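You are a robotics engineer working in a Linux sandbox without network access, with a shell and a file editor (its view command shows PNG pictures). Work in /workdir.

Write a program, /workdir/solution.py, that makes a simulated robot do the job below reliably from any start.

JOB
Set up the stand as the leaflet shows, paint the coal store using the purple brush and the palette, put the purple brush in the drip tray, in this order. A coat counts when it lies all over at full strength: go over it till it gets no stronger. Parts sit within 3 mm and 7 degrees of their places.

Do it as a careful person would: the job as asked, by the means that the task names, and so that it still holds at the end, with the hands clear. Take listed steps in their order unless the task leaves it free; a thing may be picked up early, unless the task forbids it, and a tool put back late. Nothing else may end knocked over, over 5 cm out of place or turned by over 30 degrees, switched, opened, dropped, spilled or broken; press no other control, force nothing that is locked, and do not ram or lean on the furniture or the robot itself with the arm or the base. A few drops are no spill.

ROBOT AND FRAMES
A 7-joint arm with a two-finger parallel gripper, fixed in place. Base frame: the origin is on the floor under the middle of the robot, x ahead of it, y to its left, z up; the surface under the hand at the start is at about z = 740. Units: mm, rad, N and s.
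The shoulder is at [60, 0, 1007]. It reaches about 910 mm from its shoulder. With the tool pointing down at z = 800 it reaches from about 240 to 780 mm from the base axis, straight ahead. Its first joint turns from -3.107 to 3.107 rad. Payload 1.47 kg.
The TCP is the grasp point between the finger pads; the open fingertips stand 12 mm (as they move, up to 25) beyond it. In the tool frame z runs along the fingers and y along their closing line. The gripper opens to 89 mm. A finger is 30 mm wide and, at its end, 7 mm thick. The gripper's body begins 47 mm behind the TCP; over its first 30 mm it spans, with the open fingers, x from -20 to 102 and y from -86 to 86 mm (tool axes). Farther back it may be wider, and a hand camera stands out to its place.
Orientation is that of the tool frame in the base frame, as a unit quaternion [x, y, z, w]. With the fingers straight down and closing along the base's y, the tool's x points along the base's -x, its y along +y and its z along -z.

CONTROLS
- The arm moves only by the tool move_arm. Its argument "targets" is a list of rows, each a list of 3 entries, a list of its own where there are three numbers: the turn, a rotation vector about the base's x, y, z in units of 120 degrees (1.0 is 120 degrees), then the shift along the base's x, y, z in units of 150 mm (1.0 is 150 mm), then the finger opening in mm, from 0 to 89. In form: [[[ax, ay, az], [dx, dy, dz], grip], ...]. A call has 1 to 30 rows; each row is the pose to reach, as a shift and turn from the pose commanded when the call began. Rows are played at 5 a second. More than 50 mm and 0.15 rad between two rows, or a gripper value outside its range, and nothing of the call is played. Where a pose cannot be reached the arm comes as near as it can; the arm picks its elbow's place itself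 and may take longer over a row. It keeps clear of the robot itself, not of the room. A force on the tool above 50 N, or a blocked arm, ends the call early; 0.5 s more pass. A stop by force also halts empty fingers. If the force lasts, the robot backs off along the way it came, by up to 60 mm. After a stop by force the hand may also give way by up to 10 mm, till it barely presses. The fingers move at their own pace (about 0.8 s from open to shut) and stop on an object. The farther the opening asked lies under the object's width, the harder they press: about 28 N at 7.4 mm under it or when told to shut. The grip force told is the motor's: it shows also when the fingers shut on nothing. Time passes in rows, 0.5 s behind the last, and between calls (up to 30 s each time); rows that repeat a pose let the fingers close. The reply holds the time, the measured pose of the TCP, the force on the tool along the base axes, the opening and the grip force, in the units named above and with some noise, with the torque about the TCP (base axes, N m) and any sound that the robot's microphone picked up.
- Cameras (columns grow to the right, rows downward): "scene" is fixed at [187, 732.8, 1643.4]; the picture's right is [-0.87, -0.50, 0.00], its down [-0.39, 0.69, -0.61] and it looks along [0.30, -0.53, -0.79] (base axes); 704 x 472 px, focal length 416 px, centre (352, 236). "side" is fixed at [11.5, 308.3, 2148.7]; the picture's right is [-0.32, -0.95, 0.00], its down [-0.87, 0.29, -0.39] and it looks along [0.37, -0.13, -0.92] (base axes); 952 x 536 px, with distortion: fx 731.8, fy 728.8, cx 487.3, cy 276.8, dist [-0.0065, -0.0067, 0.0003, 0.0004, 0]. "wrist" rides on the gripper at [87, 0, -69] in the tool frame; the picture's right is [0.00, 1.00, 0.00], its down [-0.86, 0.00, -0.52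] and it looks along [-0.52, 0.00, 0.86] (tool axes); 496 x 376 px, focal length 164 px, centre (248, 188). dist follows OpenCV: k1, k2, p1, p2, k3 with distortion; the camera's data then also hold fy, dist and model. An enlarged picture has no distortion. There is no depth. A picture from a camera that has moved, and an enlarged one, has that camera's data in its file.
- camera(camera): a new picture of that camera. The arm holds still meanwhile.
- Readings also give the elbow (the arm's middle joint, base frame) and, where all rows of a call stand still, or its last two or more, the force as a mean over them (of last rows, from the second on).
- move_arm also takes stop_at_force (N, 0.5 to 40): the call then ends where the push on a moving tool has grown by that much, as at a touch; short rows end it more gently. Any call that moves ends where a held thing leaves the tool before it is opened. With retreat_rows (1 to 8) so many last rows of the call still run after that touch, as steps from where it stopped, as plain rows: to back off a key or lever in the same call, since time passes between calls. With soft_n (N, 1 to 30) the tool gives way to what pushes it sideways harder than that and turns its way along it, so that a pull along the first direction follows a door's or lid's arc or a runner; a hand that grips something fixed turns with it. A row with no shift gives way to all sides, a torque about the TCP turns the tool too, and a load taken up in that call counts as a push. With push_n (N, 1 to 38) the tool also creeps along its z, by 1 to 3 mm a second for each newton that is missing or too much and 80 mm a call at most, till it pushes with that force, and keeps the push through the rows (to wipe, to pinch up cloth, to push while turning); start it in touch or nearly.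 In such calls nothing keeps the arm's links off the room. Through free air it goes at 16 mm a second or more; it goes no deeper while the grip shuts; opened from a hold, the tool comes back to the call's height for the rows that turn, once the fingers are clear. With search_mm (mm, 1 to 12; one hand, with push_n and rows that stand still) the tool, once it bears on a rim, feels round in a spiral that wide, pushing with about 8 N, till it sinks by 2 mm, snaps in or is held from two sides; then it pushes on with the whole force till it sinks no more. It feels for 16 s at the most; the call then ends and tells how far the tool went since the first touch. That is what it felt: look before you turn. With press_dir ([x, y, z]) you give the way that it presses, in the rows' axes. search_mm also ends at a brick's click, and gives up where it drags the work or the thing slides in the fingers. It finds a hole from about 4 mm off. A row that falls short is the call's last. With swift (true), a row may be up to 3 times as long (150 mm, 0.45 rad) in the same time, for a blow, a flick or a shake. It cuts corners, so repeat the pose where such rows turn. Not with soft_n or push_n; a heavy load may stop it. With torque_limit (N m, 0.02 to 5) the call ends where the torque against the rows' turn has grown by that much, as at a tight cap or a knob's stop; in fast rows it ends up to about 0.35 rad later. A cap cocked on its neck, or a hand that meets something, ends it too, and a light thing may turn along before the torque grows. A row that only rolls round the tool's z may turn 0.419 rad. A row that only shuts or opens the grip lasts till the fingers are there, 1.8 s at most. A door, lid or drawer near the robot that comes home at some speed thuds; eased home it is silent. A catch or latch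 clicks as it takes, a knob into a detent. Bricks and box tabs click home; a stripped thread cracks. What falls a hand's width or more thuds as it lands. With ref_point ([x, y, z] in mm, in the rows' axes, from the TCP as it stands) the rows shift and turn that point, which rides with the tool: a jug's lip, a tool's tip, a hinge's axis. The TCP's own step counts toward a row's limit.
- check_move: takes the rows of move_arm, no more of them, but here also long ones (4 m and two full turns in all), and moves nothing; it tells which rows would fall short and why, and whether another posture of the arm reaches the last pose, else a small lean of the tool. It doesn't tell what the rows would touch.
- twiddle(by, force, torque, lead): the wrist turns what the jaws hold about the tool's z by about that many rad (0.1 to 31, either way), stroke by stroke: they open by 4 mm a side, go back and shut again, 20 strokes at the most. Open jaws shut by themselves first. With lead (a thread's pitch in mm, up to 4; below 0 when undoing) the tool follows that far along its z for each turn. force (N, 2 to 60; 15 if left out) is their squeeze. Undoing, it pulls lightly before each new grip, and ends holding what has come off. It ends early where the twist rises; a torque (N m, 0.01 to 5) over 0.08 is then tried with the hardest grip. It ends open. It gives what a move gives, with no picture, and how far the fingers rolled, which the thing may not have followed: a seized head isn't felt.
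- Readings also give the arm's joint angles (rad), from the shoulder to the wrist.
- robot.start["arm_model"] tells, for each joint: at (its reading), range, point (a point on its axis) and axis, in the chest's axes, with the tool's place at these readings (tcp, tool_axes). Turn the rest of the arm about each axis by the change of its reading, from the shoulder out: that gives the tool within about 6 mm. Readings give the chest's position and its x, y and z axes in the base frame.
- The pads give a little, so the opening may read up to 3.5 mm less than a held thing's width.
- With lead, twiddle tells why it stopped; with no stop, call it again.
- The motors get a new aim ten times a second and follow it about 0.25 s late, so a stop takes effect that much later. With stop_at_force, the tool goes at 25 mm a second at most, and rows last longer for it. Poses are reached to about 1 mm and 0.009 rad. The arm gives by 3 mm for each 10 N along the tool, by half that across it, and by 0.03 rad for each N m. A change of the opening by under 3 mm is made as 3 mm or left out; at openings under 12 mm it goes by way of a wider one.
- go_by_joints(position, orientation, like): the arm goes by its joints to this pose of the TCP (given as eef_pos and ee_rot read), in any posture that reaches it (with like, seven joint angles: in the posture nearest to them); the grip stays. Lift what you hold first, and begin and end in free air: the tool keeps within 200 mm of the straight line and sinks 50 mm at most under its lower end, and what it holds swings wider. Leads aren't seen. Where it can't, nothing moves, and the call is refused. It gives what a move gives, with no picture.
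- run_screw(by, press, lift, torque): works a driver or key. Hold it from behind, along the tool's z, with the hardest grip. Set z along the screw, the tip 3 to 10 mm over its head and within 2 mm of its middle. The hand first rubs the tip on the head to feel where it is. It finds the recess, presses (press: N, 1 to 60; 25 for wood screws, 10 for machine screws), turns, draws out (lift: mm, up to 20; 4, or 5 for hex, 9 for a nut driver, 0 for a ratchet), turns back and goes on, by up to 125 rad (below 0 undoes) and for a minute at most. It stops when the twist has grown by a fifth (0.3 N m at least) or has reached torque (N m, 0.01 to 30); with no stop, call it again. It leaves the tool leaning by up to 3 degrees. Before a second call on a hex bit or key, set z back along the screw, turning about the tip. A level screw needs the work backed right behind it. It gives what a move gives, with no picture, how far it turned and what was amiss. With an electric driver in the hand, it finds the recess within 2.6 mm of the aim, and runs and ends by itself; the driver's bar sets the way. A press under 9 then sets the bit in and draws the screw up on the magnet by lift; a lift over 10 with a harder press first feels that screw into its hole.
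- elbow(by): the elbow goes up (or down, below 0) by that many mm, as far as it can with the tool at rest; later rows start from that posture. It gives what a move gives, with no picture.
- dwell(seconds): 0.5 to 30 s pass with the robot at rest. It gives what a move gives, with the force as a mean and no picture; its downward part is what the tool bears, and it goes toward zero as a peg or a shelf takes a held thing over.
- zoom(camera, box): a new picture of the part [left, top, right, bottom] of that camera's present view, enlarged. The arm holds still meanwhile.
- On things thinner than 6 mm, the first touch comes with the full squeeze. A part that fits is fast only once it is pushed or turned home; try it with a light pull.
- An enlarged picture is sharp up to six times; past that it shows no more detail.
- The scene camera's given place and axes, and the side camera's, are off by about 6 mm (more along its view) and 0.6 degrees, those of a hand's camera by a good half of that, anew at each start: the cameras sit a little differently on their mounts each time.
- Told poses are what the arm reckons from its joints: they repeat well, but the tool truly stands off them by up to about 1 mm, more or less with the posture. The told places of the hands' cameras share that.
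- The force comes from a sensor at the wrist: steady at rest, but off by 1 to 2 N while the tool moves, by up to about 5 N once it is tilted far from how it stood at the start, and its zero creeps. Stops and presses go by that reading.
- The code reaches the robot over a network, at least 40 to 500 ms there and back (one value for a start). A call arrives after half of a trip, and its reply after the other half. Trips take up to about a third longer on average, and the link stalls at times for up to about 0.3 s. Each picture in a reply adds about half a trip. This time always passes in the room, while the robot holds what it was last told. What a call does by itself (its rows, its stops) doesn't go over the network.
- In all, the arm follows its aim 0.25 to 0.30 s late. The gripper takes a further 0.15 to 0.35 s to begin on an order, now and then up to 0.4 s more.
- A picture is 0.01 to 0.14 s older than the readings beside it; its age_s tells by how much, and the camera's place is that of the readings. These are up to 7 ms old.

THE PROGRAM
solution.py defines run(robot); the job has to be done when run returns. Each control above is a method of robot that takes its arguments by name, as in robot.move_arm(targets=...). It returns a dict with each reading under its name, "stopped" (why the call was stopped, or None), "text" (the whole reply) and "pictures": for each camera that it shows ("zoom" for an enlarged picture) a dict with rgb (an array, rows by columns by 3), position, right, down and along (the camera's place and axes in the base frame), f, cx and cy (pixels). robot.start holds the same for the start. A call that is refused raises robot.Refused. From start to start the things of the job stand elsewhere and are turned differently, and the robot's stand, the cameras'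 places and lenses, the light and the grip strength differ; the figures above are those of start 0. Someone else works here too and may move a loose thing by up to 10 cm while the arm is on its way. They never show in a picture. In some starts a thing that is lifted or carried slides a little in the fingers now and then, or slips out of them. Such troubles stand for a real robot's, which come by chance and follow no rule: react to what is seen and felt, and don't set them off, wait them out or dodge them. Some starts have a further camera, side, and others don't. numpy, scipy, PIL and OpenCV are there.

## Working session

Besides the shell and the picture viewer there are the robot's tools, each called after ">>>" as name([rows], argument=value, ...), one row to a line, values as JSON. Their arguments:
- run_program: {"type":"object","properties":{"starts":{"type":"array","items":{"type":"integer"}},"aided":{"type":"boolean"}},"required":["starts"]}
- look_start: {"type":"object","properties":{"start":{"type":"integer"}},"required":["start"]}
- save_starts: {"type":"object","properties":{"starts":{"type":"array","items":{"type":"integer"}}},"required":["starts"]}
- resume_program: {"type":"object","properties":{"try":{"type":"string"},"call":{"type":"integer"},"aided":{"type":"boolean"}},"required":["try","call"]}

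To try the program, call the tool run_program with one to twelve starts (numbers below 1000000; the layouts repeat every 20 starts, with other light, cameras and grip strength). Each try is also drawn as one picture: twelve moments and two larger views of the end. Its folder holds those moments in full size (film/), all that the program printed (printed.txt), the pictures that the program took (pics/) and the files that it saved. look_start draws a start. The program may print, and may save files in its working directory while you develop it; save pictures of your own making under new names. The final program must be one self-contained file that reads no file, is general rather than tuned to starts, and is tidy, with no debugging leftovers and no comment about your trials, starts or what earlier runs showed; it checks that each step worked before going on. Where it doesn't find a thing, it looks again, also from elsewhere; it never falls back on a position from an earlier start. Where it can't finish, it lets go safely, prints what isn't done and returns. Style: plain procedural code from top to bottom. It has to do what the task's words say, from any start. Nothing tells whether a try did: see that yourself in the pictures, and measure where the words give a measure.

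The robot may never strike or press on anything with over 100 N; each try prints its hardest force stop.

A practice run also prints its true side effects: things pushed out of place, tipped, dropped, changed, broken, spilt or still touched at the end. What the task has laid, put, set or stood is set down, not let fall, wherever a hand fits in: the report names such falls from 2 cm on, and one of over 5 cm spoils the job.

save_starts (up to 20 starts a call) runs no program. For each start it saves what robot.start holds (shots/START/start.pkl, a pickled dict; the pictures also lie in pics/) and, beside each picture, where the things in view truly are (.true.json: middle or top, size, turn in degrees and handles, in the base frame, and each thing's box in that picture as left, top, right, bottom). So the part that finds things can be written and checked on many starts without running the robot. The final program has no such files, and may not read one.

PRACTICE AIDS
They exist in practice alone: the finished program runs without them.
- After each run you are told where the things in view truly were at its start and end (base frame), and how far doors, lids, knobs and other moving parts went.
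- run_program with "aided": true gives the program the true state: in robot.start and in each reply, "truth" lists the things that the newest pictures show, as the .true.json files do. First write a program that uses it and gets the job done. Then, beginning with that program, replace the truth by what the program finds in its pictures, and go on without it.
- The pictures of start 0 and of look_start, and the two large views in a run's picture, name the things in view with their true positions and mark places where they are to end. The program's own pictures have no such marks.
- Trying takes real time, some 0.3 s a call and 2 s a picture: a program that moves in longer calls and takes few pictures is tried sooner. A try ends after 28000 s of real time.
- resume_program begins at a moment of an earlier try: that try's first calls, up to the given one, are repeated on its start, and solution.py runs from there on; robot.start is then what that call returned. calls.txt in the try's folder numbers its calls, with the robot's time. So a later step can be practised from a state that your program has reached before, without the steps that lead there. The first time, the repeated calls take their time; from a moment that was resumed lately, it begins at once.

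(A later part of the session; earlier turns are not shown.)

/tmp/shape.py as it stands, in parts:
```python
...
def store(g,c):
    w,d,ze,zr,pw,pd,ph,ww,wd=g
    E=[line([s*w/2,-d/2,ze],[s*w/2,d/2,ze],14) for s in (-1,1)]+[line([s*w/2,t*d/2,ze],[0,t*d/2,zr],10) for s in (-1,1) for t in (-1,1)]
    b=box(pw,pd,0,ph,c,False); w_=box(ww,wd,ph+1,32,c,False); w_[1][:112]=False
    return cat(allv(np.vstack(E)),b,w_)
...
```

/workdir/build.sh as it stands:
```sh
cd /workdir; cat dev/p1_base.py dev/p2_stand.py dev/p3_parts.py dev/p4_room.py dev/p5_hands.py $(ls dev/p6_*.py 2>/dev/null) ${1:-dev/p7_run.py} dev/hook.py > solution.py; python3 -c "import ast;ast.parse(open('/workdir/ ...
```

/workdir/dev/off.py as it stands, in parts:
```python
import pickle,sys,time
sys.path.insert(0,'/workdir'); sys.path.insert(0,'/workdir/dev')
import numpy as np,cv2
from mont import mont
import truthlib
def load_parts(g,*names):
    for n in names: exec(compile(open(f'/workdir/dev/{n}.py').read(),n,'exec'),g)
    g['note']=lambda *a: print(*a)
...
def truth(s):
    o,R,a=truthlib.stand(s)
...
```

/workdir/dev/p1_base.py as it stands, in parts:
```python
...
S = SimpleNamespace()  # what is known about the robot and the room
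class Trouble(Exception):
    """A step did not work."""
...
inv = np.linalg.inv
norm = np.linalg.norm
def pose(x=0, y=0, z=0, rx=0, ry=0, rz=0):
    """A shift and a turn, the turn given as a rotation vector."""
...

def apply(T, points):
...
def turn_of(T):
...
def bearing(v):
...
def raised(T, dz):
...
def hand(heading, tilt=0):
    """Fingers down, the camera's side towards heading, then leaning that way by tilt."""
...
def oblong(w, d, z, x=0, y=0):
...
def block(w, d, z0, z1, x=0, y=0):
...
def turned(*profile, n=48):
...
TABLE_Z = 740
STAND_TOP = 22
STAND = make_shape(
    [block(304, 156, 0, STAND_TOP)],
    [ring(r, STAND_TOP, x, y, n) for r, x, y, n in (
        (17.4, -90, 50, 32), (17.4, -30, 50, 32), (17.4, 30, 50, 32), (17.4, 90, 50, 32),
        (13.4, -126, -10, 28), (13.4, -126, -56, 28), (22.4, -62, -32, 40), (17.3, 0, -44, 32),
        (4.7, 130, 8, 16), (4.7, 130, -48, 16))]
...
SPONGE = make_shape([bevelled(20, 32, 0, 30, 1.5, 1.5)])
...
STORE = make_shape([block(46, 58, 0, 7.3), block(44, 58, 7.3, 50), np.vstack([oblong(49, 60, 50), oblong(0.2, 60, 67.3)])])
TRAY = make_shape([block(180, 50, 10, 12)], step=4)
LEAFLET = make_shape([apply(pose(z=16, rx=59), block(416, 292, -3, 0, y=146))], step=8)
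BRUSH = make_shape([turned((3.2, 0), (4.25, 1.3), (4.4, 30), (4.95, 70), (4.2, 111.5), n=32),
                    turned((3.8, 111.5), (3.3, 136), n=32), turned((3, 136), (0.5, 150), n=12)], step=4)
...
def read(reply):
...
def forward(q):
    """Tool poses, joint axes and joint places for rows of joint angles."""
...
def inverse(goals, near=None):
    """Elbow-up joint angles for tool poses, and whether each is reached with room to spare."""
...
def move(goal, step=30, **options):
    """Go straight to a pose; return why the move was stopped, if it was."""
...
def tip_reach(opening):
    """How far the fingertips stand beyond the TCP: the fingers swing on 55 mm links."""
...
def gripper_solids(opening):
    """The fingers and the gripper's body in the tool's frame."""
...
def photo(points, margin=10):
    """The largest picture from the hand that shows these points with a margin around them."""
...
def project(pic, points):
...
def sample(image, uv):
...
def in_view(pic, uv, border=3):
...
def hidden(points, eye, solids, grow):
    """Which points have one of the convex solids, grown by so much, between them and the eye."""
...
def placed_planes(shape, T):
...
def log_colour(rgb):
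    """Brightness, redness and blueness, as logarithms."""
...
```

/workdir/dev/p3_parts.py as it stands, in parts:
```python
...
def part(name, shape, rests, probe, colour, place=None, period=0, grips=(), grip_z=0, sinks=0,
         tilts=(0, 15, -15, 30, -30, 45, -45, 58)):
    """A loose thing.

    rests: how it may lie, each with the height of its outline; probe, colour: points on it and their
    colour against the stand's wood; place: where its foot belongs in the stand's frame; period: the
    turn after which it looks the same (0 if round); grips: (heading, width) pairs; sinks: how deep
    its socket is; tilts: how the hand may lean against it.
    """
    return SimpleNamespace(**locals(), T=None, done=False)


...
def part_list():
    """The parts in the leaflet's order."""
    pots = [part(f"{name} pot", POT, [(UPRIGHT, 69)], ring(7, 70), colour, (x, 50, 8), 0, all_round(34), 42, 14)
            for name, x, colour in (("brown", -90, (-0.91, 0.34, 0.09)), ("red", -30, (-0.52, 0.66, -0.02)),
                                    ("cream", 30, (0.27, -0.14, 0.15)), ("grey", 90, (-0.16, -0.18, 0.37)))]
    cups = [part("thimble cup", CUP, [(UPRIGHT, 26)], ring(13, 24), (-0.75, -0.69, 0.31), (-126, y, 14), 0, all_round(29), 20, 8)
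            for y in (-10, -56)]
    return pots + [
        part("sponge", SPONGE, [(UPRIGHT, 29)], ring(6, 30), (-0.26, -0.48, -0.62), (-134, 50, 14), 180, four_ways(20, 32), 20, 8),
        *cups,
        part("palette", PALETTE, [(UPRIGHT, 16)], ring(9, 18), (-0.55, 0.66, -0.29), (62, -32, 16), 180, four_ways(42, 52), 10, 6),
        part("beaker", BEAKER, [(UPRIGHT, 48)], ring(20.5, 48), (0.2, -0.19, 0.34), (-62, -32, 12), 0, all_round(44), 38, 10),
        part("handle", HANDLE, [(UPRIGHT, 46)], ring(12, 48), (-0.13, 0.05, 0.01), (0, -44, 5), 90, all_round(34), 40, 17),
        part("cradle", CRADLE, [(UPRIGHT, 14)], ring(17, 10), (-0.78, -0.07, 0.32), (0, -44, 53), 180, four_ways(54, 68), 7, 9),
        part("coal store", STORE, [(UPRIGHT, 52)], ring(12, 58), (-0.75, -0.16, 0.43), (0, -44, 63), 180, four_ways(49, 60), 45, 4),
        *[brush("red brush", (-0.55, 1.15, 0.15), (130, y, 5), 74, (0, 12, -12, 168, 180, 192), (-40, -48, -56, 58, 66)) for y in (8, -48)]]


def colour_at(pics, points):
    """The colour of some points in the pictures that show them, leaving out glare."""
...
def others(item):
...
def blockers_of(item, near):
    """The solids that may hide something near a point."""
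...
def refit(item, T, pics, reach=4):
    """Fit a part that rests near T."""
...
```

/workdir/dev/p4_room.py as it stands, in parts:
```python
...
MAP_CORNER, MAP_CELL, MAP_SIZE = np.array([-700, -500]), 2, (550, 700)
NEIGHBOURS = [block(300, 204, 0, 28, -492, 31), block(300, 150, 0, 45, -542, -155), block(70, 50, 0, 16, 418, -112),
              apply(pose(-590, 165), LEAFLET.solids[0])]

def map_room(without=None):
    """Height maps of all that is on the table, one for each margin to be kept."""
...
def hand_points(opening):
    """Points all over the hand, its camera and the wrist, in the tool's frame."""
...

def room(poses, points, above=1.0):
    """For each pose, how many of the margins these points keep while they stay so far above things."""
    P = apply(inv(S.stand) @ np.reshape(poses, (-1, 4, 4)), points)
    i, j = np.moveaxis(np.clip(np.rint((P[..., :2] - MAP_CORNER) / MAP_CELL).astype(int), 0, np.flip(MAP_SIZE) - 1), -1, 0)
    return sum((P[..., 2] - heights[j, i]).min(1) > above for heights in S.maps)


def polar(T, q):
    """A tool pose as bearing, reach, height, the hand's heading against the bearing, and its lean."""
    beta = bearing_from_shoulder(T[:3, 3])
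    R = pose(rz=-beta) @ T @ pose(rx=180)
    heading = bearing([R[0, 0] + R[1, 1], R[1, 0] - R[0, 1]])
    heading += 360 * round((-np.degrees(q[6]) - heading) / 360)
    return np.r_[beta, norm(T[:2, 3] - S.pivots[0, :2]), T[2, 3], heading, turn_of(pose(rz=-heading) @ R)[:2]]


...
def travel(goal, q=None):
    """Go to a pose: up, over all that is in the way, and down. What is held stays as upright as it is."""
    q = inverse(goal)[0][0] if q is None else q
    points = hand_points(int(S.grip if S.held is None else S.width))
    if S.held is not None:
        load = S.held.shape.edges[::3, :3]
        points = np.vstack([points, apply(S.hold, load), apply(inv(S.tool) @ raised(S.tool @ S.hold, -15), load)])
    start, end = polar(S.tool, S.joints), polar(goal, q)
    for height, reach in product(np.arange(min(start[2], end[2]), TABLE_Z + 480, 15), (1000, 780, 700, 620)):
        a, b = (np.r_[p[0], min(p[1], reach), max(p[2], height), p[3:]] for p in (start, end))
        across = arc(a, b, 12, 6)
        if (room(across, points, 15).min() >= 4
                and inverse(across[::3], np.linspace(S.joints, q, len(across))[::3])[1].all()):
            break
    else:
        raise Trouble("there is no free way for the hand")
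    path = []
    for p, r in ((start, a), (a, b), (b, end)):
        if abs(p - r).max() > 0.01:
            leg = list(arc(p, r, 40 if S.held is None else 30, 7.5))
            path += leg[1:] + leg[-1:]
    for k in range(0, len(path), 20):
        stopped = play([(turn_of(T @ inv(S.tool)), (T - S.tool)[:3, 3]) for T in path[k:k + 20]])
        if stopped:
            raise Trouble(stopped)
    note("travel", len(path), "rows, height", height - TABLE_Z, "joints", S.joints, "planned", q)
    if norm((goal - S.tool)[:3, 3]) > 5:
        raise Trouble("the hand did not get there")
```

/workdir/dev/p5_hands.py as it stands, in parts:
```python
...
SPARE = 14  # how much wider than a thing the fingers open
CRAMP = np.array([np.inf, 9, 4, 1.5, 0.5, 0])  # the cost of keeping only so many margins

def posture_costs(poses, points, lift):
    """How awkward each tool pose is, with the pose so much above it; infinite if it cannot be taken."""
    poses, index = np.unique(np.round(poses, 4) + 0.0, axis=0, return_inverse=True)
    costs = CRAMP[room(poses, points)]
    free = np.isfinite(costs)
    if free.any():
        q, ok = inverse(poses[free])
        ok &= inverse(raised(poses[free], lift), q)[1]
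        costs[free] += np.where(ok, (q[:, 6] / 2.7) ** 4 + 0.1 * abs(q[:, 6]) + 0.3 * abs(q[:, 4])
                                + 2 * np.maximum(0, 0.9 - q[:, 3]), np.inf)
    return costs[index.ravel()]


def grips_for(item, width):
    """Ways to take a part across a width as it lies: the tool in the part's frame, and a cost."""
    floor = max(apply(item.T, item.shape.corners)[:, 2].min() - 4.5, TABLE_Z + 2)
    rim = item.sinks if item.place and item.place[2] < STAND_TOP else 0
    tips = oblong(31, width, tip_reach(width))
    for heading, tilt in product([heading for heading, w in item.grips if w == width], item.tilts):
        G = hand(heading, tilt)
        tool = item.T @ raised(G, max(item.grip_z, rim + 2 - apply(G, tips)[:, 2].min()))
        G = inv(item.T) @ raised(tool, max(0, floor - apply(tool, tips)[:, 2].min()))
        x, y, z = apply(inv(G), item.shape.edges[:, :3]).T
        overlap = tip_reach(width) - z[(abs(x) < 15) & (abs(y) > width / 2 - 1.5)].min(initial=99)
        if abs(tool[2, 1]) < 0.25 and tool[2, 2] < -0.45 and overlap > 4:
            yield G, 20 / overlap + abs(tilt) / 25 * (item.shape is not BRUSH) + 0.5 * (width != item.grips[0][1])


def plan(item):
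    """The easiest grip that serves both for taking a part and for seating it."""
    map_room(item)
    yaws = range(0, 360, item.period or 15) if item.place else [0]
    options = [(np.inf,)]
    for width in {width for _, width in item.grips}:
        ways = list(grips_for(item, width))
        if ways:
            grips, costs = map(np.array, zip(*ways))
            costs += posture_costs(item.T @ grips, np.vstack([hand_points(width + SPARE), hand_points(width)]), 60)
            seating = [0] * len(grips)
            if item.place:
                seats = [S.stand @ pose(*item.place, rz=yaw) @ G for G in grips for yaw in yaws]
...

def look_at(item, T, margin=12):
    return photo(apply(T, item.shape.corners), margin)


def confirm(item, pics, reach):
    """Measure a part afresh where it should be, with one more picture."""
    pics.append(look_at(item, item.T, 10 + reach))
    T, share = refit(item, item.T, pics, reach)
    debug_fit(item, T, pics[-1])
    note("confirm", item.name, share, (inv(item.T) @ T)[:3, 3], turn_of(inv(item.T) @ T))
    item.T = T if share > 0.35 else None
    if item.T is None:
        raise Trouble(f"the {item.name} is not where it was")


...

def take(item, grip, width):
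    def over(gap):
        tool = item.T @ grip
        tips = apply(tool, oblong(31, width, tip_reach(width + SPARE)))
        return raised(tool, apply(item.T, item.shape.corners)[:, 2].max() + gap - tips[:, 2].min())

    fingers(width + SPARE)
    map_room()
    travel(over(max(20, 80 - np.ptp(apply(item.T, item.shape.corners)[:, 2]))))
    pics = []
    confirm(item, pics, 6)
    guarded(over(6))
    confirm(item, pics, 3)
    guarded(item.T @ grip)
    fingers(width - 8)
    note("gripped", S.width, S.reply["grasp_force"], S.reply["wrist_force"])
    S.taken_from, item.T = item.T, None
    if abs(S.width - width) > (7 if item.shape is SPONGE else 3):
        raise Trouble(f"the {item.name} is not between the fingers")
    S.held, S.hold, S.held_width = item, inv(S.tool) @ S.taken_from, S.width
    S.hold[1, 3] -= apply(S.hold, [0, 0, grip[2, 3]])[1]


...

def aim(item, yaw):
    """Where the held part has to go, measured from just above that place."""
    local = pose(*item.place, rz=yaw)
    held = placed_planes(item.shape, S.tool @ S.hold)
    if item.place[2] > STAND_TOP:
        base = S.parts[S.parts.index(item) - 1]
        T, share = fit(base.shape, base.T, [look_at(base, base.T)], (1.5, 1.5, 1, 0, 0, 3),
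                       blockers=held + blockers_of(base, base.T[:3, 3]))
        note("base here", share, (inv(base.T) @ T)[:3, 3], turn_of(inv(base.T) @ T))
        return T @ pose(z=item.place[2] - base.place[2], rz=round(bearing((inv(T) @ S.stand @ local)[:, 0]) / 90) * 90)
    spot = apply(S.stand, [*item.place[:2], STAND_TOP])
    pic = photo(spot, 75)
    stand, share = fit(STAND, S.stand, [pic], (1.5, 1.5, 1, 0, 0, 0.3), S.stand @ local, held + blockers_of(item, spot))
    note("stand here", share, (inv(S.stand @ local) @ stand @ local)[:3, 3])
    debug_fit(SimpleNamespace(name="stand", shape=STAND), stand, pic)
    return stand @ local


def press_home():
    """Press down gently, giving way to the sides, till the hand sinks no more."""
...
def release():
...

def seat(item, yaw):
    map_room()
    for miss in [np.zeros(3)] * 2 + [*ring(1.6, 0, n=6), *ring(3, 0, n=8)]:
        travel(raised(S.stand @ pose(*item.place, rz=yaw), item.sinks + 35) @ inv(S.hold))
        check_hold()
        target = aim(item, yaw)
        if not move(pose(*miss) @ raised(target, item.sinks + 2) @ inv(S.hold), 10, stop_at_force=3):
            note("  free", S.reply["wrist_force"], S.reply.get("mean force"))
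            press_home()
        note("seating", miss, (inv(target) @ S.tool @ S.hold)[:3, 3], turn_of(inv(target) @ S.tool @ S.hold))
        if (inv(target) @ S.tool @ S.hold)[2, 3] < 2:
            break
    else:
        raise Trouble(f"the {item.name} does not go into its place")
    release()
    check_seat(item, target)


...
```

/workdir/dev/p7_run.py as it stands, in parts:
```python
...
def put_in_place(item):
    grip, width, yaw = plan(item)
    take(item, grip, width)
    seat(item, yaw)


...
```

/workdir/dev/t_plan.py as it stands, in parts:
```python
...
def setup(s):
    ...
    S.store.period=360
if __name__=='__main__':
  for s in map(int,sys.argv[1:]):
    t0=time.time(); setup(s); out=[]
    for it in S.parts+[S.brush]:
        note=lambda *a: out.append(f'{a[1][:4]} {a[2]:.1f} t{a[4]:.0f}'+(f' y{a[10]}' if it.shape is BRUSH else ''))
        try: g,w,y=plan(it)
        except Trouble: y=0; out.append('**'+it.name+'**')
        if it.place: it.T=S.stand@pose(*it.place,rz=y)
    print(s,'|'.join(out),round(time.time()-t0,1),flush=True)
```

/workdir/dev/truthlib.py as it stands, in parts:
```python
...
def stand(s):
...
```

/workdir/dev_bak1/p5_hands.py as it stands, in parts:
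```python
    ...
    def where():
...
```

View /workdir/tmp_map.png

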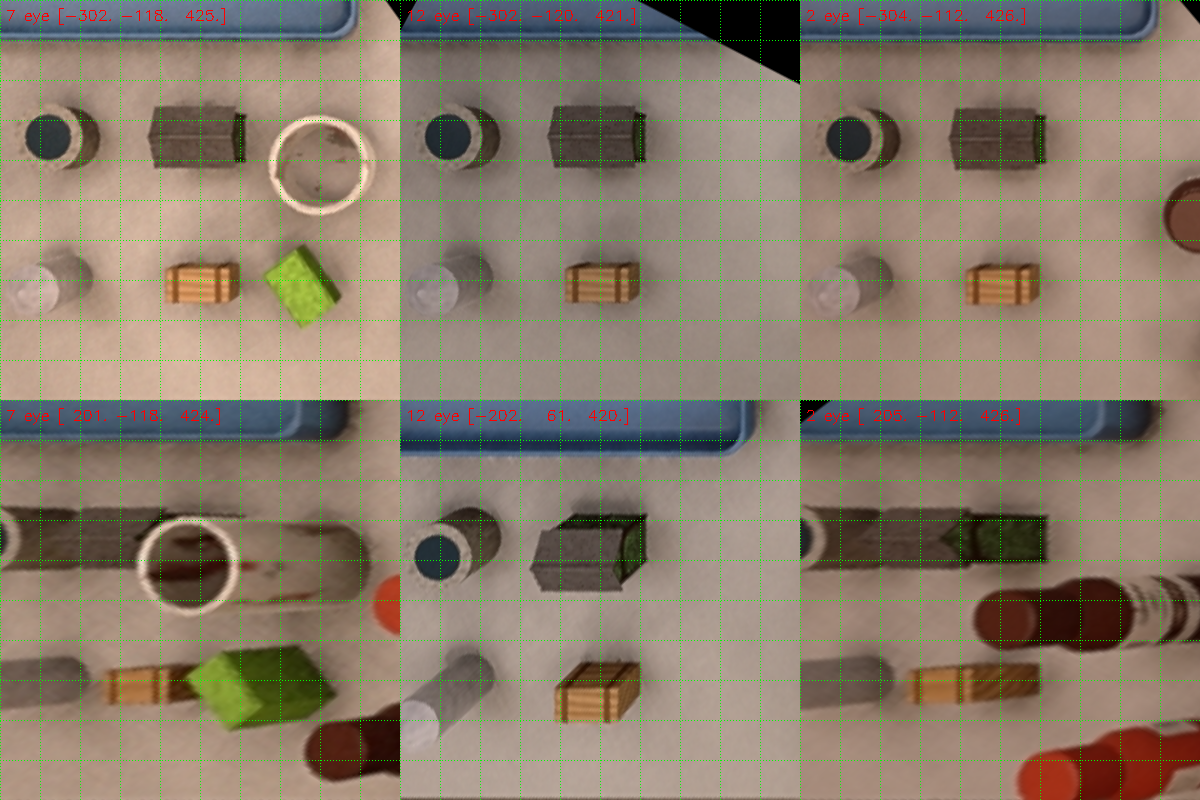

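```bash
cd /workdir/dev && python3 - <<'EOF'
p='p4_room.py'; s=open(p).read()
s=s.replace('''NEIGHBOURS = [block(300, 204, 0, 28, -492, 31), block(300, 150, 0, 45, -542, -155), block(70, 50, 0, 16, 418, -112),
              apply(pose(-590, 165), LEAFLET.solids[0])]''','''NEIGHBOURS = [block(300, 204, 0, 28, -492, 31), block(230, 150, 0, 50, -580, -155), block(44, 32, 0, 35, -417, -109),
              block(32, 20, 0, 24, -416, -181), block(70, 50, 0, 16, 418, -112), apply(pose(-590, 165), LEAFLET.solids[0])]''')
s=s.replace('''def polar(T, q):''','''def arm_is_clear(q):
    """For each posture, whether the wrist and the forearm stay off all that is on the table."""
    pivots = forward(q)[2]
    balls = np.tile(np.eye(4), (5, len(q), 1, 1))
    balls[..., :3, 3] = np.linspace(pivots[:, 4], (pivots[:, 4] + pivots[:, 3]) / 2, 5)
    return room(balls, turned((52, 0), (37, -37), (0, -52), n=8)).reshape(5, -1).min(0) >= 4


def polar(T, q):''')
open(p,'w').write(s)

p='p5_hands.py'; s=open(p).read()
a=s.index('def posture_costs'); b=s.index('def look_at')
s=s[:a]+'''def posture_costs(poses, points, lift):
    """How awkward each tool pose is, with the pose so much above it; infinite if it cannot be taken."""
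    poses, index = np.unique(np.round(poses, 4) + 0.0, axis=0, return_inverse=True)
    costs = CRAMP[np.concatenate([room(some, points) for some in np.array_split(poses, len(poses) // 200 + 1)])]
    free = np.isfinite(costs)
    if free.any():
        q, ok = inverse(poses[free])
        ok &= inverse(raised(poses[free], lift), q)[1] & arm_is_clear(q)
        costs[free] += np.where(ok, (q[:, 6] / 2.7) ** 4 + 0.1 * abs(q[:, 6]) + 0.3 * abs(q[:, 4])
                                + 4 * np.maximum(0, 0.95 - q[:, 3]), np.inf)
    return costs[index.ravel()]


def grips_for(item, width, shifts):
    """Ways to take a part across a width as it lies: the tool in the part's frame, and a cost."""
    floor = max(apply(item.T, item.shape.corners)[:, 2].min() - 4.5, TABLE_Z + 2)
    rim = item.sinks if item.place and item.place[2] < STAND_TOP else 0
    tips = oblong(31, width, tip_reach(width))
    for heading, tilt, shift in product([heading for heading, w in item.grips if w == width], item.tilts, shifts):
        G = pose(rz=heading) @ pose(x=shift) @ hand(0, tilt)
        tool = item.T @ raised(G, max(item.grip_z, rim + 2 - apply(G, tips)[:, 2].min()))
        G = inv(item.T) @ raised(tool, max(0, floor - apply(tool, tips)[:, 2].min()))
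        x, y, z = apply(inv(G), item.shape.edges[:, :3]).T
        overlap = tip_reach(width) - z[(abs(x) < 13) & (abs(y) > width / 2 - 0.6)].min(initial=99)
        if abs(tool[2, 1]) < 0.25 and tool[2, 2] < -0.25 and overlap > 4:
            yield G, (20 / overlap + abs(tilt) / 25 * (item.shape is not BRUSH) + abs(shift) / 8
                      + 0.5 * (width != item.grips[0][1]))


def plan(item, places, shifts=(0,)):
    """The easiest grip that serves both for taking a part and for putting it at one of the places."""
    best = SimpleNamespace(cost=np.inf)
    for width in {width for _, width in item.grips}:
        ways = list(grips_for(item, width, shifts))
        if not ways:
            continue
        grips, costs = map(np.array, zip(*ways))
        costs += posture_costs(item.T @ grips, np.vstack([hand_points(width + SPARE), hand_points(width)]), 60)
        few = np.argsort(costs)[:len(costs) if len(places) < 50 else 6]
        grips, costs = grips[few], costs[few]
        putting = posture_costs([place @ G for G in grips for place in places], hand_points(width + 8), 50)
        total = costs[:, None] + putting.reshape(len(grips), -1)
        i, k = np.unravel_index(total.argmin(), total.shape)
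        if total[i, k] < best.cost:
            best = SimpleNamespace(cost=total[i, k], grip=grips[i], width=width, place=places[k])
    if np.isfinite(best.cost):
        note("plan", item.name, best.cost, "tilt", np.degrees(np.arctan2(best.grip[2, 0], -best.grip[2, 2])), "at", best.grip[:3, 3], "width", best.width, "place", (inv(S.stand) @ best.place)[:3, 3], bearing((inv(S.stand) @ best.place)[:, 0]))
    return best


def plan_seating(item):
    map_room(item)
    return plan(item, [S.stand @ pose(*item.place, rz=yaw) for yaw in range(0, 360, item.period or 15)])


def plan_fetching(item):
    """How to bring a part to an open spot of the table within easy reach."""
    map_room()
    spots = np.array([S.stand @ pose(x, y) for x in range(-320, 321, 20) for y in range(-170, 111, 20)])
    space = sum(room(spots, turned((r, 1), (r / 2, 1), n=16), 0) for r in (35, 50, 65))
    reach = norm(spots[:, :2, 3] - S.pivots[0, :2], axis=1)
    spots = spots[np.argsort(abs(reach - 540) / 60 - space)[:8]]
    map_room(item)
    return plan(item, [spot @ pose(rz=yaw) for spot in spots for yaw in range(0, 360, 20)], (0, 12, -12, 24, -24))


'''+s[b:]
open(p,'w').write(s)
p='p3_parts.py'; s=open(p).read()
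s=s.replace("tilts=(0, 15, -15, 30, -30, 45, -45, 58))","tilts=(0, 15, -15, 30, -30, 45, -45, 56, 66))")
open(p,'w').write(s)
p='t_plan.py'; s=open(p).read()
a=s.index("if __name__")
s=s[:a]+'''if __name__=='__main__':
  note=lambda *a:None
  def tl(p): return '' if np.isinf(p.cost) else f" t{np.degrees(np.arctan2(p.grip[2, 0], -p.grip[2, 2])):.0f} s{norm(p.grip[:2,3]):.0f}"
  for s in map(int,sys.argv[1:]):
    t0=time.time(); setup(s); out=[]
    for it in S.parts:
        p=plan_seating(it)
        if p.cost>4.5:
            f=plan_fetching(it); out.append(f'{it.name} {p.cost:.1f}{tl(p)} fetch {f.cost:.1f}{tl(f)}')
            if f.cost<p.cost:
                it.T=f.place; out[-1]+=f' to {(inv(S.stand)@it.T)[:2,3]} then {plan_seating(it).cost:.1f}'
        it.T=S.stand@pose(*it.place)
    print(s,' | '.join(out),round(time.time()-t0,1),flush=True)
'''
open(p,'w').write(s)
EOF
seq 0 19 | xargs -P 2 -n 10 python3 t_plan.py | sort -n
```

```text
0  9.7
1 cradle inf fetch inf 11.4
2  9.1
3 sponge inf fetch 2.9 t30 s0 to [-320. -170.] then 2.0 | cradle 8.0 t15 s0 fetch 3.0 t0 s0 to [-320. -170.] then 2.3 15.4
4  9.5
5 red pot 7.7 t30 s0 fetch 2.0 t15 s0 to [-220.  110.] then 5.4 | handle 7.2 t15 s0 fetch 3.4 t15 s12 to [-300. -170.] then 1.4 | cradle 7.0 t15 s0 fetch 2.3 t0 s0 to [-300. -170.] then 2.2 17.3
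6  8.8
7 sponge 6.0 t0 s0 fetch 4.6 t0 s12 to [-240.   30.] then 2.1 12.0
8  9.3
9 sponge 4.6 t-15 s0 fetch 4.0 t-15 s0 to [-260. -170.] then 1.7 13.5
10  9.8
11 red pot inf fetch 8.8 t45 s24 to [-260.  -90.] then 1.3 | palette 13.3 t-15 s0 fetch 5.7 t0 s12 to [-260. -170.] then 3.1 15.0
12  8.2
13  8.7
14  8.5
15 thimble cup 5.1 t30 s0 fetch 4.6 t30 s0 to [-260. -130.] then 1.3 | coal store inf fetch 9.2 t66 s24 to [-320. -150.] then 0.9 14.1
16  7.6
17  9.3
18 grey pot inf fetch 8.2 t-30 s12 to [-320. -150.] then 0.8 13.0
19  9.9
```

```bash
cd /workdir/dev && python3 - <<'EOF'
p='p5_hands.py'; s=open(p).read()
a=s.index('def grips_for'); b=s.index('def plan_seating')
s=s[:a]+'''def grips_for(item, width, shifts, skews):
    """Ways to take a part across a width as it lies: the tool in the part's frame, and a cost."""
    floor = max(apply(item.T, item.shape.corners)[:, 2].min() - 4.5, TABLE_Z + 2)
    rim = item.sinks if item.place and item.place[2] < STAND_TOP else 0
    tips = oblong(31, width, tip_reach(width))
    for heading, tilt, shift in product([heading for heading, w in item.grips if w == width], item.tilts, shifts):
        G = pose(rz=heading) @ pose(x=shift) @ hand(0, tilt)
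        tool = item.T @ raised(G, max(item.grip_z, rim + 2 - apply(G, tips)[:, 2].min()))
        G = inv(item.T) @ raised(tool, max(0, floor - apply(tool, tips)[:, 2].min()))
        x, y, z = apply(inv(G), item.shape.edges[:, :3]).T
        overlap = tip_reach(width) - z[(abs(x) < 13) & (abs(y) > width / 2 - 0.6)].min(initial=99)
        if abs(tool[2, 1]) < 0.25 and tool[2, 2] < -0.25 and overlap > 4:
            cost = 20 / overlap + abs(tilt) / 25 * (item.shape is not BRUSH) + abs(shift) / 8 + 0.5 * (width != item.grips[0][1])
            pinch = apply(G, tips).mean(0)
            for skew in skews:
                yield pose(*pinch, rz=skew) @ pose(*-pinch) @ G, cost + abs(skew) / 2


def plan(item, places, shifts=(0,), skews=(0,)):
    """The easiest grip that serves both for taking a part and for putting it at one of the places."""
    best = SimpleNamespace(cost=np.inf)
    for width in {width for _, width in item.grips}:
        ways = list(grips_for(item, width, shifts, skews))
        if not ways:
            continue
        grips, costs = map(np.array, zip(*ways))
        costs += posture_costs(item.T @ grips, np.vstack([hand_points(width + SPARE), hand_points(width)]), 60)
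        few = np.argsort(costs)[:1000 // len(places)]
        grips, costs = grips[few], costs[few]
        putting = posture_costs([place @ G for G in grips for place in places], hand_points(width + 8), 50)
        total = costs[:, None] + putting.reshape(len(grips), -1)
        i, k = np.unravel_index(total.argmin(), total.shape)
        if total[i, k] < best.cost:
            best = SimpleNamespace(cost=total[i, k], grip=grips[i], width=width, place=places[k])
    if np.isfinite(best.cost):
        note("plan", item.name, best.cost, "tilt", np.degrees(np.arctan2(best.grip[2, 0], -best.grip[2, 2])), "at", best.grip[:3, 3], "width", best.width, "place", (inv(S.stand) @ best.place)[:3, 3], bearing((inv(S.stand) @ best.place)[:, 0]))
    return best


'''+s[b:]
s=s.replace("range(-320, 321, 20) for y in range(-170, 111, 20)","range(-300, 301, 20) for y in range(-160, 101, 20)")
s=s.replace("abs(reach - 540) / 60 - space","((reach - 520) / 90) ** 2 - space")
s=s.replace("for yaw in range(0, 360, 20)], (0, 12, -12, 24, -24))","for yaw in range(0, 360, 20)],\n                (0, 12, -12, 24, -24), (0, 10, -10) if item.period > 90 else (0,))")
open(p,'w').write(s)
EOF
printf "%s\n" 1 3 5 7 11 15 18 9| xargs -P 2 -n 4 python3 t_plan.py | sort -n
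cat > t_tape.py <<'EOF'
from t_plan import *
for s in range(20):
    setup(s); d=pickle.load(open(f'/workdir/sv/{s}.pkl','rb')); pics=d['pics']
    out=[]
    T0,sh=refit(S.store,S.store.T,pics)
    for flip in (0,180):
        T=T0@pose(rz=flip); strip=apply(T,np.linspace([-10,-29,4.3],[10,-29,4.3],9)); res=[]
        for pic in pics:
            e=apply(inv(T),pic.frame[:3,3]); uv=project(pic,strip)
            size=pic.f*4*(-e[1])/norm(e)**2
            if size>0.5 and in_view(pic,uv).all() and not hidden(strip,pic.frame[:3,3],pic.blockers+blockers_of(S.store,T[:3,3]),1).any():
                c=np.median(log_colour(sample(pic.rgb,uv[None])[0]),axis=0)
                res.append((round(size,1),*c.round(2)))
        out.append(np.array(sorted(res,reverse=True)[:2]).ravel())
    print(s,*out)
EOF
python3 t_tape.py
```

```text
1 cradle inf fetch 12.6 t45 s12 to [-260.  -20.] then 2.0 13.8
3 sponge inf fetch 2.9 t30 s0 to [-300. -160.] then 2.0 | cradle 8.0 t15 s0 fetch 3.0 t0 s0 to [-300. -160.] then 2.3 15.5
5 red pot 7.7 t30 s0 fetch 2.0 t15 s0 to [-220.  100.] then 5.0 | handle 7.2 t15 s0 fetch 3.4 t15 s12 to [-300. -160.] then 1.4 | cradle 7.0 t15 s0 fetch 2.3 t0 s0 to [-300. -160.] then 2.2 19.8
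7 sponge 6.0 t0 s0 fetch 4.6 t0 s12 to [-240.   20.] then 2.1 12.4
9 sponge 4.6 t-15 s0 fetch 4.0 t-15 s0 to [-260. -160.] then 1.7 13.4
11 red pot inf fetch 8.3 t45 s24 to [-240.  -80.] then 0.8 | palette 13.3 t-15 s0 fetch 5.7 t0 s12 to [-260. -160.] then 3.1 16.8
15 thimble cup 5.1 t30 s0 fetch 4.6 t30 s0 to [-260. -120.] then 1.3 | coal store inf fetch 9.2 t66 s24 to [-300. -160.] then 0.9 14.8
18 grey pot inf fetch 8.3 t-15 s12 to [-260.   60.] then 0.8 12.3
0 [] [ 1.6   2.4   0.85 -0.41  1.4   2.58  0.88 -0.41]
1 [ 1.6   4.13  0.36 -1.15  1.4   4.11  0.35 -0.79] []
2 [ 1.6   4.    0.41 -1.16  1.6   3.96  0.41 -1.16] []
3 [ 0.8   4.08  0.31 -0.54] [ 0.6   2.36  0.83 -0.22  0.6   2.33  0.8  -0.29]
4 [ 1.4   3.95  0.4  -1.24  1.2   3.84  0.45 -1.12] []
5 [ 1.6   3.91  0.35 -1.15  1.6   3.91  0.35 -1.15] []
6 [ 1.3   4.36  0.29 -0.8   0.7   4.13  0.34 -0.68] []
7 [ 1.1   4.29  0.34 -0.67  0.8   4.13  0.39 -0.62] []
8 [] [ 1.7   2.53  0.93 -0.32  1.7   2.21  1.1  -0.22]
9 [] [ 1.5   4.87  0.16 -0.11  1.2   2.64  0.88 -0.36]
10 [] [ 1.3   2.34  0.98 -0.47  1.1   2.37  0.92 -0.41]
11 [] [ 1.5   2.27  1.25 -0.25  1.5   2.27  1.1  -0.41]
12 [ 1.4   3.96  0.33 -0.78  1.    3.86  0.32 -0.77] []
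13 [ 0.9   4.23  0.3  -0.54] []
14 [] [ 1.6   2.18  1.01 -0.34  1.4   2.32  0.98 -0.29]
15 [ 1.    4.27  0.27 -0.44  1.    4.18  0.28 -0.44] []
16 [] [ 1.3   2.3   1.14 -0.51  1.2   2.03  1.22 -0.22]
17 [ 1.6   3.98  0.38 -1.5   1.4   4.04  0.36 -1.11] []
18 [ 1.6   3.98  0.39 -0.92  1.6   3.92  0.41 -0.97] [ 0.8   3.31  0.62 -0.15  0.8   3.3   0.59 -0.14]
19 [ 1.1   4.16  0.35 -0.76  0.5   3.73  0.48 -0.51] [ 0.7   2.83  0.76 -0.29  0.7   2.78  0.73 -0.34]
```

```bash
cd /workdir/dev && python3 - <<'EOF'
p='p4_room.py'; s=open(p).read()
s=s.replace('''def room(poses, points, above=1.0):''','''def moving_points():
    """Points all over the hand and what it holds, in the tool's frame."""
    if S.held is None:
        return hand_points(int(S.grip))
    return np.vstack([hand_points(int(S.width)), apply(S.hold, S.held.shape.edges[::3, :3])])


def room(poses, points, above=1.0):''')
s=s.replace('''    points = hand_points(int(S.grip if S.held is None else S.width))
    if S.held is not None:
        load = S.held.shape.edges[::3, :3]
        points = np.vstack([points, apply(S.hold, load), apply(inv(S.tool) @ raised(S.tool @ S.hold, -15), load)])
''','''    points = moving_points()
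    if S.held is not None:  # it may slide down in the fingers
        points = np.vstack([points, apply(inv(S.tool) @ raised(S.tool @ S.hold, -15), S.held.shape.edges[::3, :3])])
''')
open(p,'w').write(s)

p='p5_hands.py'; s=open(p).read()
s=s.replace('''def confirm(item, pics, reach):''','''def look_from(eyes, points):
    """Take a picture of some points from whichever of these places the camera gets to most easily."""
    map_room()
    in_room = [planes for other in others(None) for planes in placed_planes(other.shape, other.T)]
    in_room += placed_planes(LEAFLET, S.leaflet) + placed_planes(STAND, S.stand)
    in_hand = [ConvexHull(solid).equations for solid in gripper_solids(S.width)]
    in_hand += placed_planes(S.held.shape, S.hold) if S.held else []
    goals, costs = [], []
    for rank, eye in enumerate(eyes):
        if hidden(points, eye, in_room, -0.5).any():
            continue
        for heading, tilt in product(range(0, 360, 30), (0, 20, 35, -20)):
            T = S.stand @ hand(heading, tilt)
            T[:3, 3] += eye - (T @ S.mount)[:3, 3]
            rays = apply(inv(T @ S.mount), points)
            if (abs(rays[:, :2]) < rays[:, 2:] * [1.25, 0.95]).all() \\
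                    and not hidden(apply(inv(T), points), S.mount[:3, 3], in_hand, 3).any():
                goals.append(T)
                costs.append(0.4 * rank + norm(turn_of(T @ inv(S.tool))) / 100)
    if goals:
        costs += posture_costs(raised(np.array(goals), -15), moving_points(), 15)
    if np.isinf(min(costs, default=np.inf)):
        return None
    travel(goals[costs.argmin()])
    return photo(points, 15)


def confirm(item, pics, reach):''')
s=s.replace('''def take(item, grip, width):
    def over(gap):''','''def take(item, way):
    if np.isinf(way.cost):
        raise Trouble(f"there is no way to hold the {item.name}")
    grip, width = way.grip, way.width

    def over(gap):''')
s=s.replace('''    if abs(S.width - width) > (7 if item.shape is SPONGE else 3):
        raise Trouble(f"the {item.name} is not between the fingers")
    S.held, S.hold, S.held_width = item, inv(S.tool) @ S.taken_from, S.width
    S.hold[1, 3] -= apply(S.hold, [0, 0, grip[2, 3]])[1]
''','''    if not -(7 if item.shape is SPONGE else 3) < S.width - width < 7:
        raise Trouble(f"the {item.name} is not between the fingers")
    S.held, S.hold = item, inv(S.tool) @ S.taken_from
    S.hold[1, 3] -= apply(S.hold, [0, 0, grip[2, 3]])[1] - apply(inv(grip), [0, 0, grip[2, 3]])[1]
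''')
s=s.replace('''def aim(item, yaw):
    """Where the held part has to go, measured from just above that place."""
    local = pose(*item.place, rz=yaw)
''','''def aim(item, place):
    """Where the held part has to go, measured from just above that place."""
    local = inv(S.stand) @ place
''')
s=s.replace("bearing((inv(T) @ S.stand @ local)[:, 0])","bearing((inv(T) @ place)[:, 0])")
s=s.replace('''def seat(item, yaw):''','''def set_down(place):
    """Put what is held down on something flat."""
    item = S.held
    map_room()
    travel(raised(place, 40) @ inv(S.hold))
    if not move(raised(place, 2) @ inv(S.hold), 4, stop_at_force=2):
        press_home()
    release()
    item.T = place


def seat(item, place):''')
s=s.replace("travel(raised(S.stand @ pose(*item.place, rz=yaw), item.sinks + 35) @ inv(S.hold))","travel(raised(place, item.sinks + 35) @ inv(S.hold))")
s=s.replace("target = aim(item, yaw)","target = aim(item, place)")
s+='''

def is_tape(pic, T):
    """Whether a picture shows the yellow tape at the foot of the front gable of a store that stands at T."""
    colour = colour_at([pic], apply(T, TAPE)) - S.wood
    note("tape?", colour)
    return colour[0] > -1 and colour[2] < -0.15


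def find_tape():
    """Look at one gable of the coal store, and turn its frame so that the taped one is at the front."""
    for T in sorted([S.store.T, S.store.T @ pose(rz=180)], key=lambda T: norm(apply(T, [0, -99, 0]) - S.pivots[0])):
        eyes = [apply(T, [x, -y, z]) for y, z in ((170, 170), (150, 220), (220, 280)) for x in (0, 70, -70)]
        pic = look_from(eyes, apply(T, np.vstack([TAPE, [0, -31, 66]])))
        if pic is not None:
            S.store.T = T
            confirm(S.store, [pic], 6)
            if not is_tape(pic, S.store.T):
                S.store.T = S.store.T @ pose(rz=180)
            return
    raise Trouble("the coal store's gables cannot be seen")
'''
open(p,'w').write(s)

p='p1_base.py'; s=open(p).read()
s=s.replace("TRAY = make_shape","TAPE = np.linspace([-10, -29, 4.3], [10, -29, 4.3], 9)  # points on the store's tape\nTRAY = make_shape")
open(p,'w').write(s)
p='p3_parts.py'; s=open(p).read()
s=s.replace("(0, -44, 63), 180,","(0, -44, 63), 360,")
open(p,'w').write(s)
p='p7_run.py'; s=open(p).read()
s=s.replace('''    grip, width, yaw = plan(item)
    take(item, grip, width)
    seat(item, yaw)
''','''    if item is S.store:
        find_tape()
    way = plan_seating(item)
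    if way.cost > 6:
        detour = plan_fetching(item)
        if detour.cost + 3 < way.cost:
            take(item, detour)
            set_down(detour.place)
            confirm(item, [], 9)
            way = plan_seating(item)
    take(item, way)
    seat(item, way.place)
''')
open(p,'w').write(s)
EOF
cd /workdir && sh build.sh && cat lg.sh
```

```text
grep -v -E "candidate|calibration|fit picture|leaflet" /workdir/runs/$1/log.txt | tail -n +3
```

>>> run_program(starts=[0,15], aided=true)

```text
start 0: the program ran to its end; ended at 769 s after 503 calls; force stops 0; side effects: none; picture: runs/017_start0/film.png
truly, at the start (base frame, mm): stubby brown paint pot middle [581.0, 538.0, 775.0], turned 29.0 degrees; stubby red paint pot middle [674.0, 560.0, 775.0], turned 60.0 degrees; stubby cream paint pot middle [500.0, 540.0, 775.0], turned 64.0 degrees; stubby grey paint pot middle [415.0, 519.0, 775.0], turned -157.0 degrees; thimble cup middle [434.0, 32.0, 753.0], turned -80.0 degrees; thimble cup middle [375.0, 25.0, 753.0], turned 15.0 degrees; brush washing beaker middle [389.0, 586.0, 764.0], turned -92.0 degrees; dabbing sponge middle [617.0, 459.0, 755.0], turned -121.0 degrees; wooden painting handle middle [374.0, -47.0, 768.0], turned -36.0 degrees; model cradle middle [597.0, 45.0, 747.0], turned 151.0 degrees; coal store middle [668.0, -45.0, 774.0], turned 0.0 degrees; palette middle [480.0, -59.0, 749.0], turned -62.0 degrees; red round brush middle [432.0, 372.0, 756.0], turned 1.0 degrees; red round brush middle [474.0, 372.0, 756.0], turned 1.0 degrees; purple brush middle [474.0, 166.0, 756.0], turned 1.0 degrees; drip tray top [407.0, 164.0, 744.0], turned -90.0 degrees
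truly, at the end (base frame, mm): stubby brown paint pot middle [641.0, 355.0, 783.0], turned 29.0 degrees; stubby red paint pot middle [642.0, 295.0, 783.0], turned 120.0 degrees; stubby cream paint pot middle [642.0, 235.0, 783.0], turned 94.0 degrees; stubby grey paint pot middle [642.0, 175.0, 783.0], turned -171.0 degrees; thimble cup middle [536.0, 391.0, 767.0], turned 10.0 degrees; thimble cup middle [582.0, 391.0, 767.0], turned 15.0 degrees; brush washing beaker middle [560.0, 327.0, 776.0], turned -122.0 degrees; dabbing sponge middle [642.0, 400.0, 769.0], turned -90.0 degrees; wooden painting handle middle [548.0, 265.0, 773.0], turned 0.0 degrees; model cradle middle [548.0, 265.0, 800.0], turned -90.0 degrees; coal store middle [549.0, 265.0, 837.0], turned -90.0 degrees; palette middle [560.0, 203.0, 765.0], turned 90.0 degrees; red round brush middle [432.0, 372.0, 756.0], turned 1.0 degrees; red round brush middle [475.0, 371.0, 756.0], turned 1.0 degrees; purple brush middle [474.0, 166.0, 756.0], turned 1.0 degrees; drip tray top [407.0, 164.0, 744.0], turned -90.0 degrees

start 15: the program ran to its end; ended at 677 s after 457 calls; force stops 0; side effects: none; picture: runs/017_start15/film.png
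truly, at the start (base frame, mm): stubby brown paint pot middle [403.0, 288.0, 775.0], turned 139.0 degrees; stubby red paint pot middle [325.0, 371.0, 775.0], turned -42.0 degrees; stubby cream paint pot middle [394.0, 530.0, 775.0], turned -64.0 degrees; stubby grey paint pot middle [450.0, 492.0, 775.0], turned -168.0 degrees; thimble cup middle [788.0, 276.0, 753.0], turned 93.0 degrees; thimble cup middle [662.0, -10.0, 753.0], turned -15.0 degrees; brush washing beaker middle [436.0, 588.0, 764.0], turned -48.0 degrees; dabbing sponge middle [311.0, 473.0, 755.0], turned -66.0 degrees; wooden painting handle middle [696.0, 430.0, 768.0], turned 165.0 degrees; model cradle middle [794.0, 173.0, 747.0], turned -42.0 degrees; coal store middle [874.0, 334.0, 774.0], turned -35.0 degrees; palette middle [702.0, 65.0, 749.0], turned 110.0 degrees; red round brush middle [431.0, 321.0, 756.0], turned 46.0 degrees; red round brush middle [461.0, 351.0, 756.0], turned 46.0 degrees; purple brush middle [607.0, 205.0, 756.0], turned 46.0 degrees; drip tray top [541.0, 168.0, 744.0], turned -47.0 degrees
truly, at the end (base frame, mm): stubby brown paint pot middle [584.0, 447.0, 779.0], turned 139.0 degrees; stubby red paint pot middle [599.0, 414.0, 779.0], turned -53.0 degrees; stubby cream paint pot middle [676.0, 369.0, 786.0], turned -95.0 degrees; stubby grey paint pot middle [719.0, 330.0, 783.0], turned 128.0 degrees; thimble cup middle [491.0, 408.0, 767.0], turned 169.0 degrees; thimble cup middle [524.0, 440.0, 767.0], turned 0.0 degrees; brush washing beaker middle [553.0, 380.0, 776.0], turned -138.0 degrees; dabbing sponge middle [561.0, 489.0, 769.0], turned 135.0 degrees; wooden painting handle middle [691.0, 426.0, 769.0], turned 155.0 degrees; model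 cradle middle [794.0, 173.0, 747.0], turned -42.0 degrees; coal store middle [874.0, 334.0, 774.0], turned -35.0 degrees; palette middle [641.0, 292.0, 765.0], turned 135.0 degrees; red round brush middle [431.0, 321.0, 756.0], turned 46.0 degrees; red round brush middle [461.0, 351.0, 756.0], turned 46.0 degrees; purple brush middle [607.0, 205.0, 756.0], turned 46.0 degrees; drip tray top [541.0, 168.0, 744.0], turned -47.0 degrees
```

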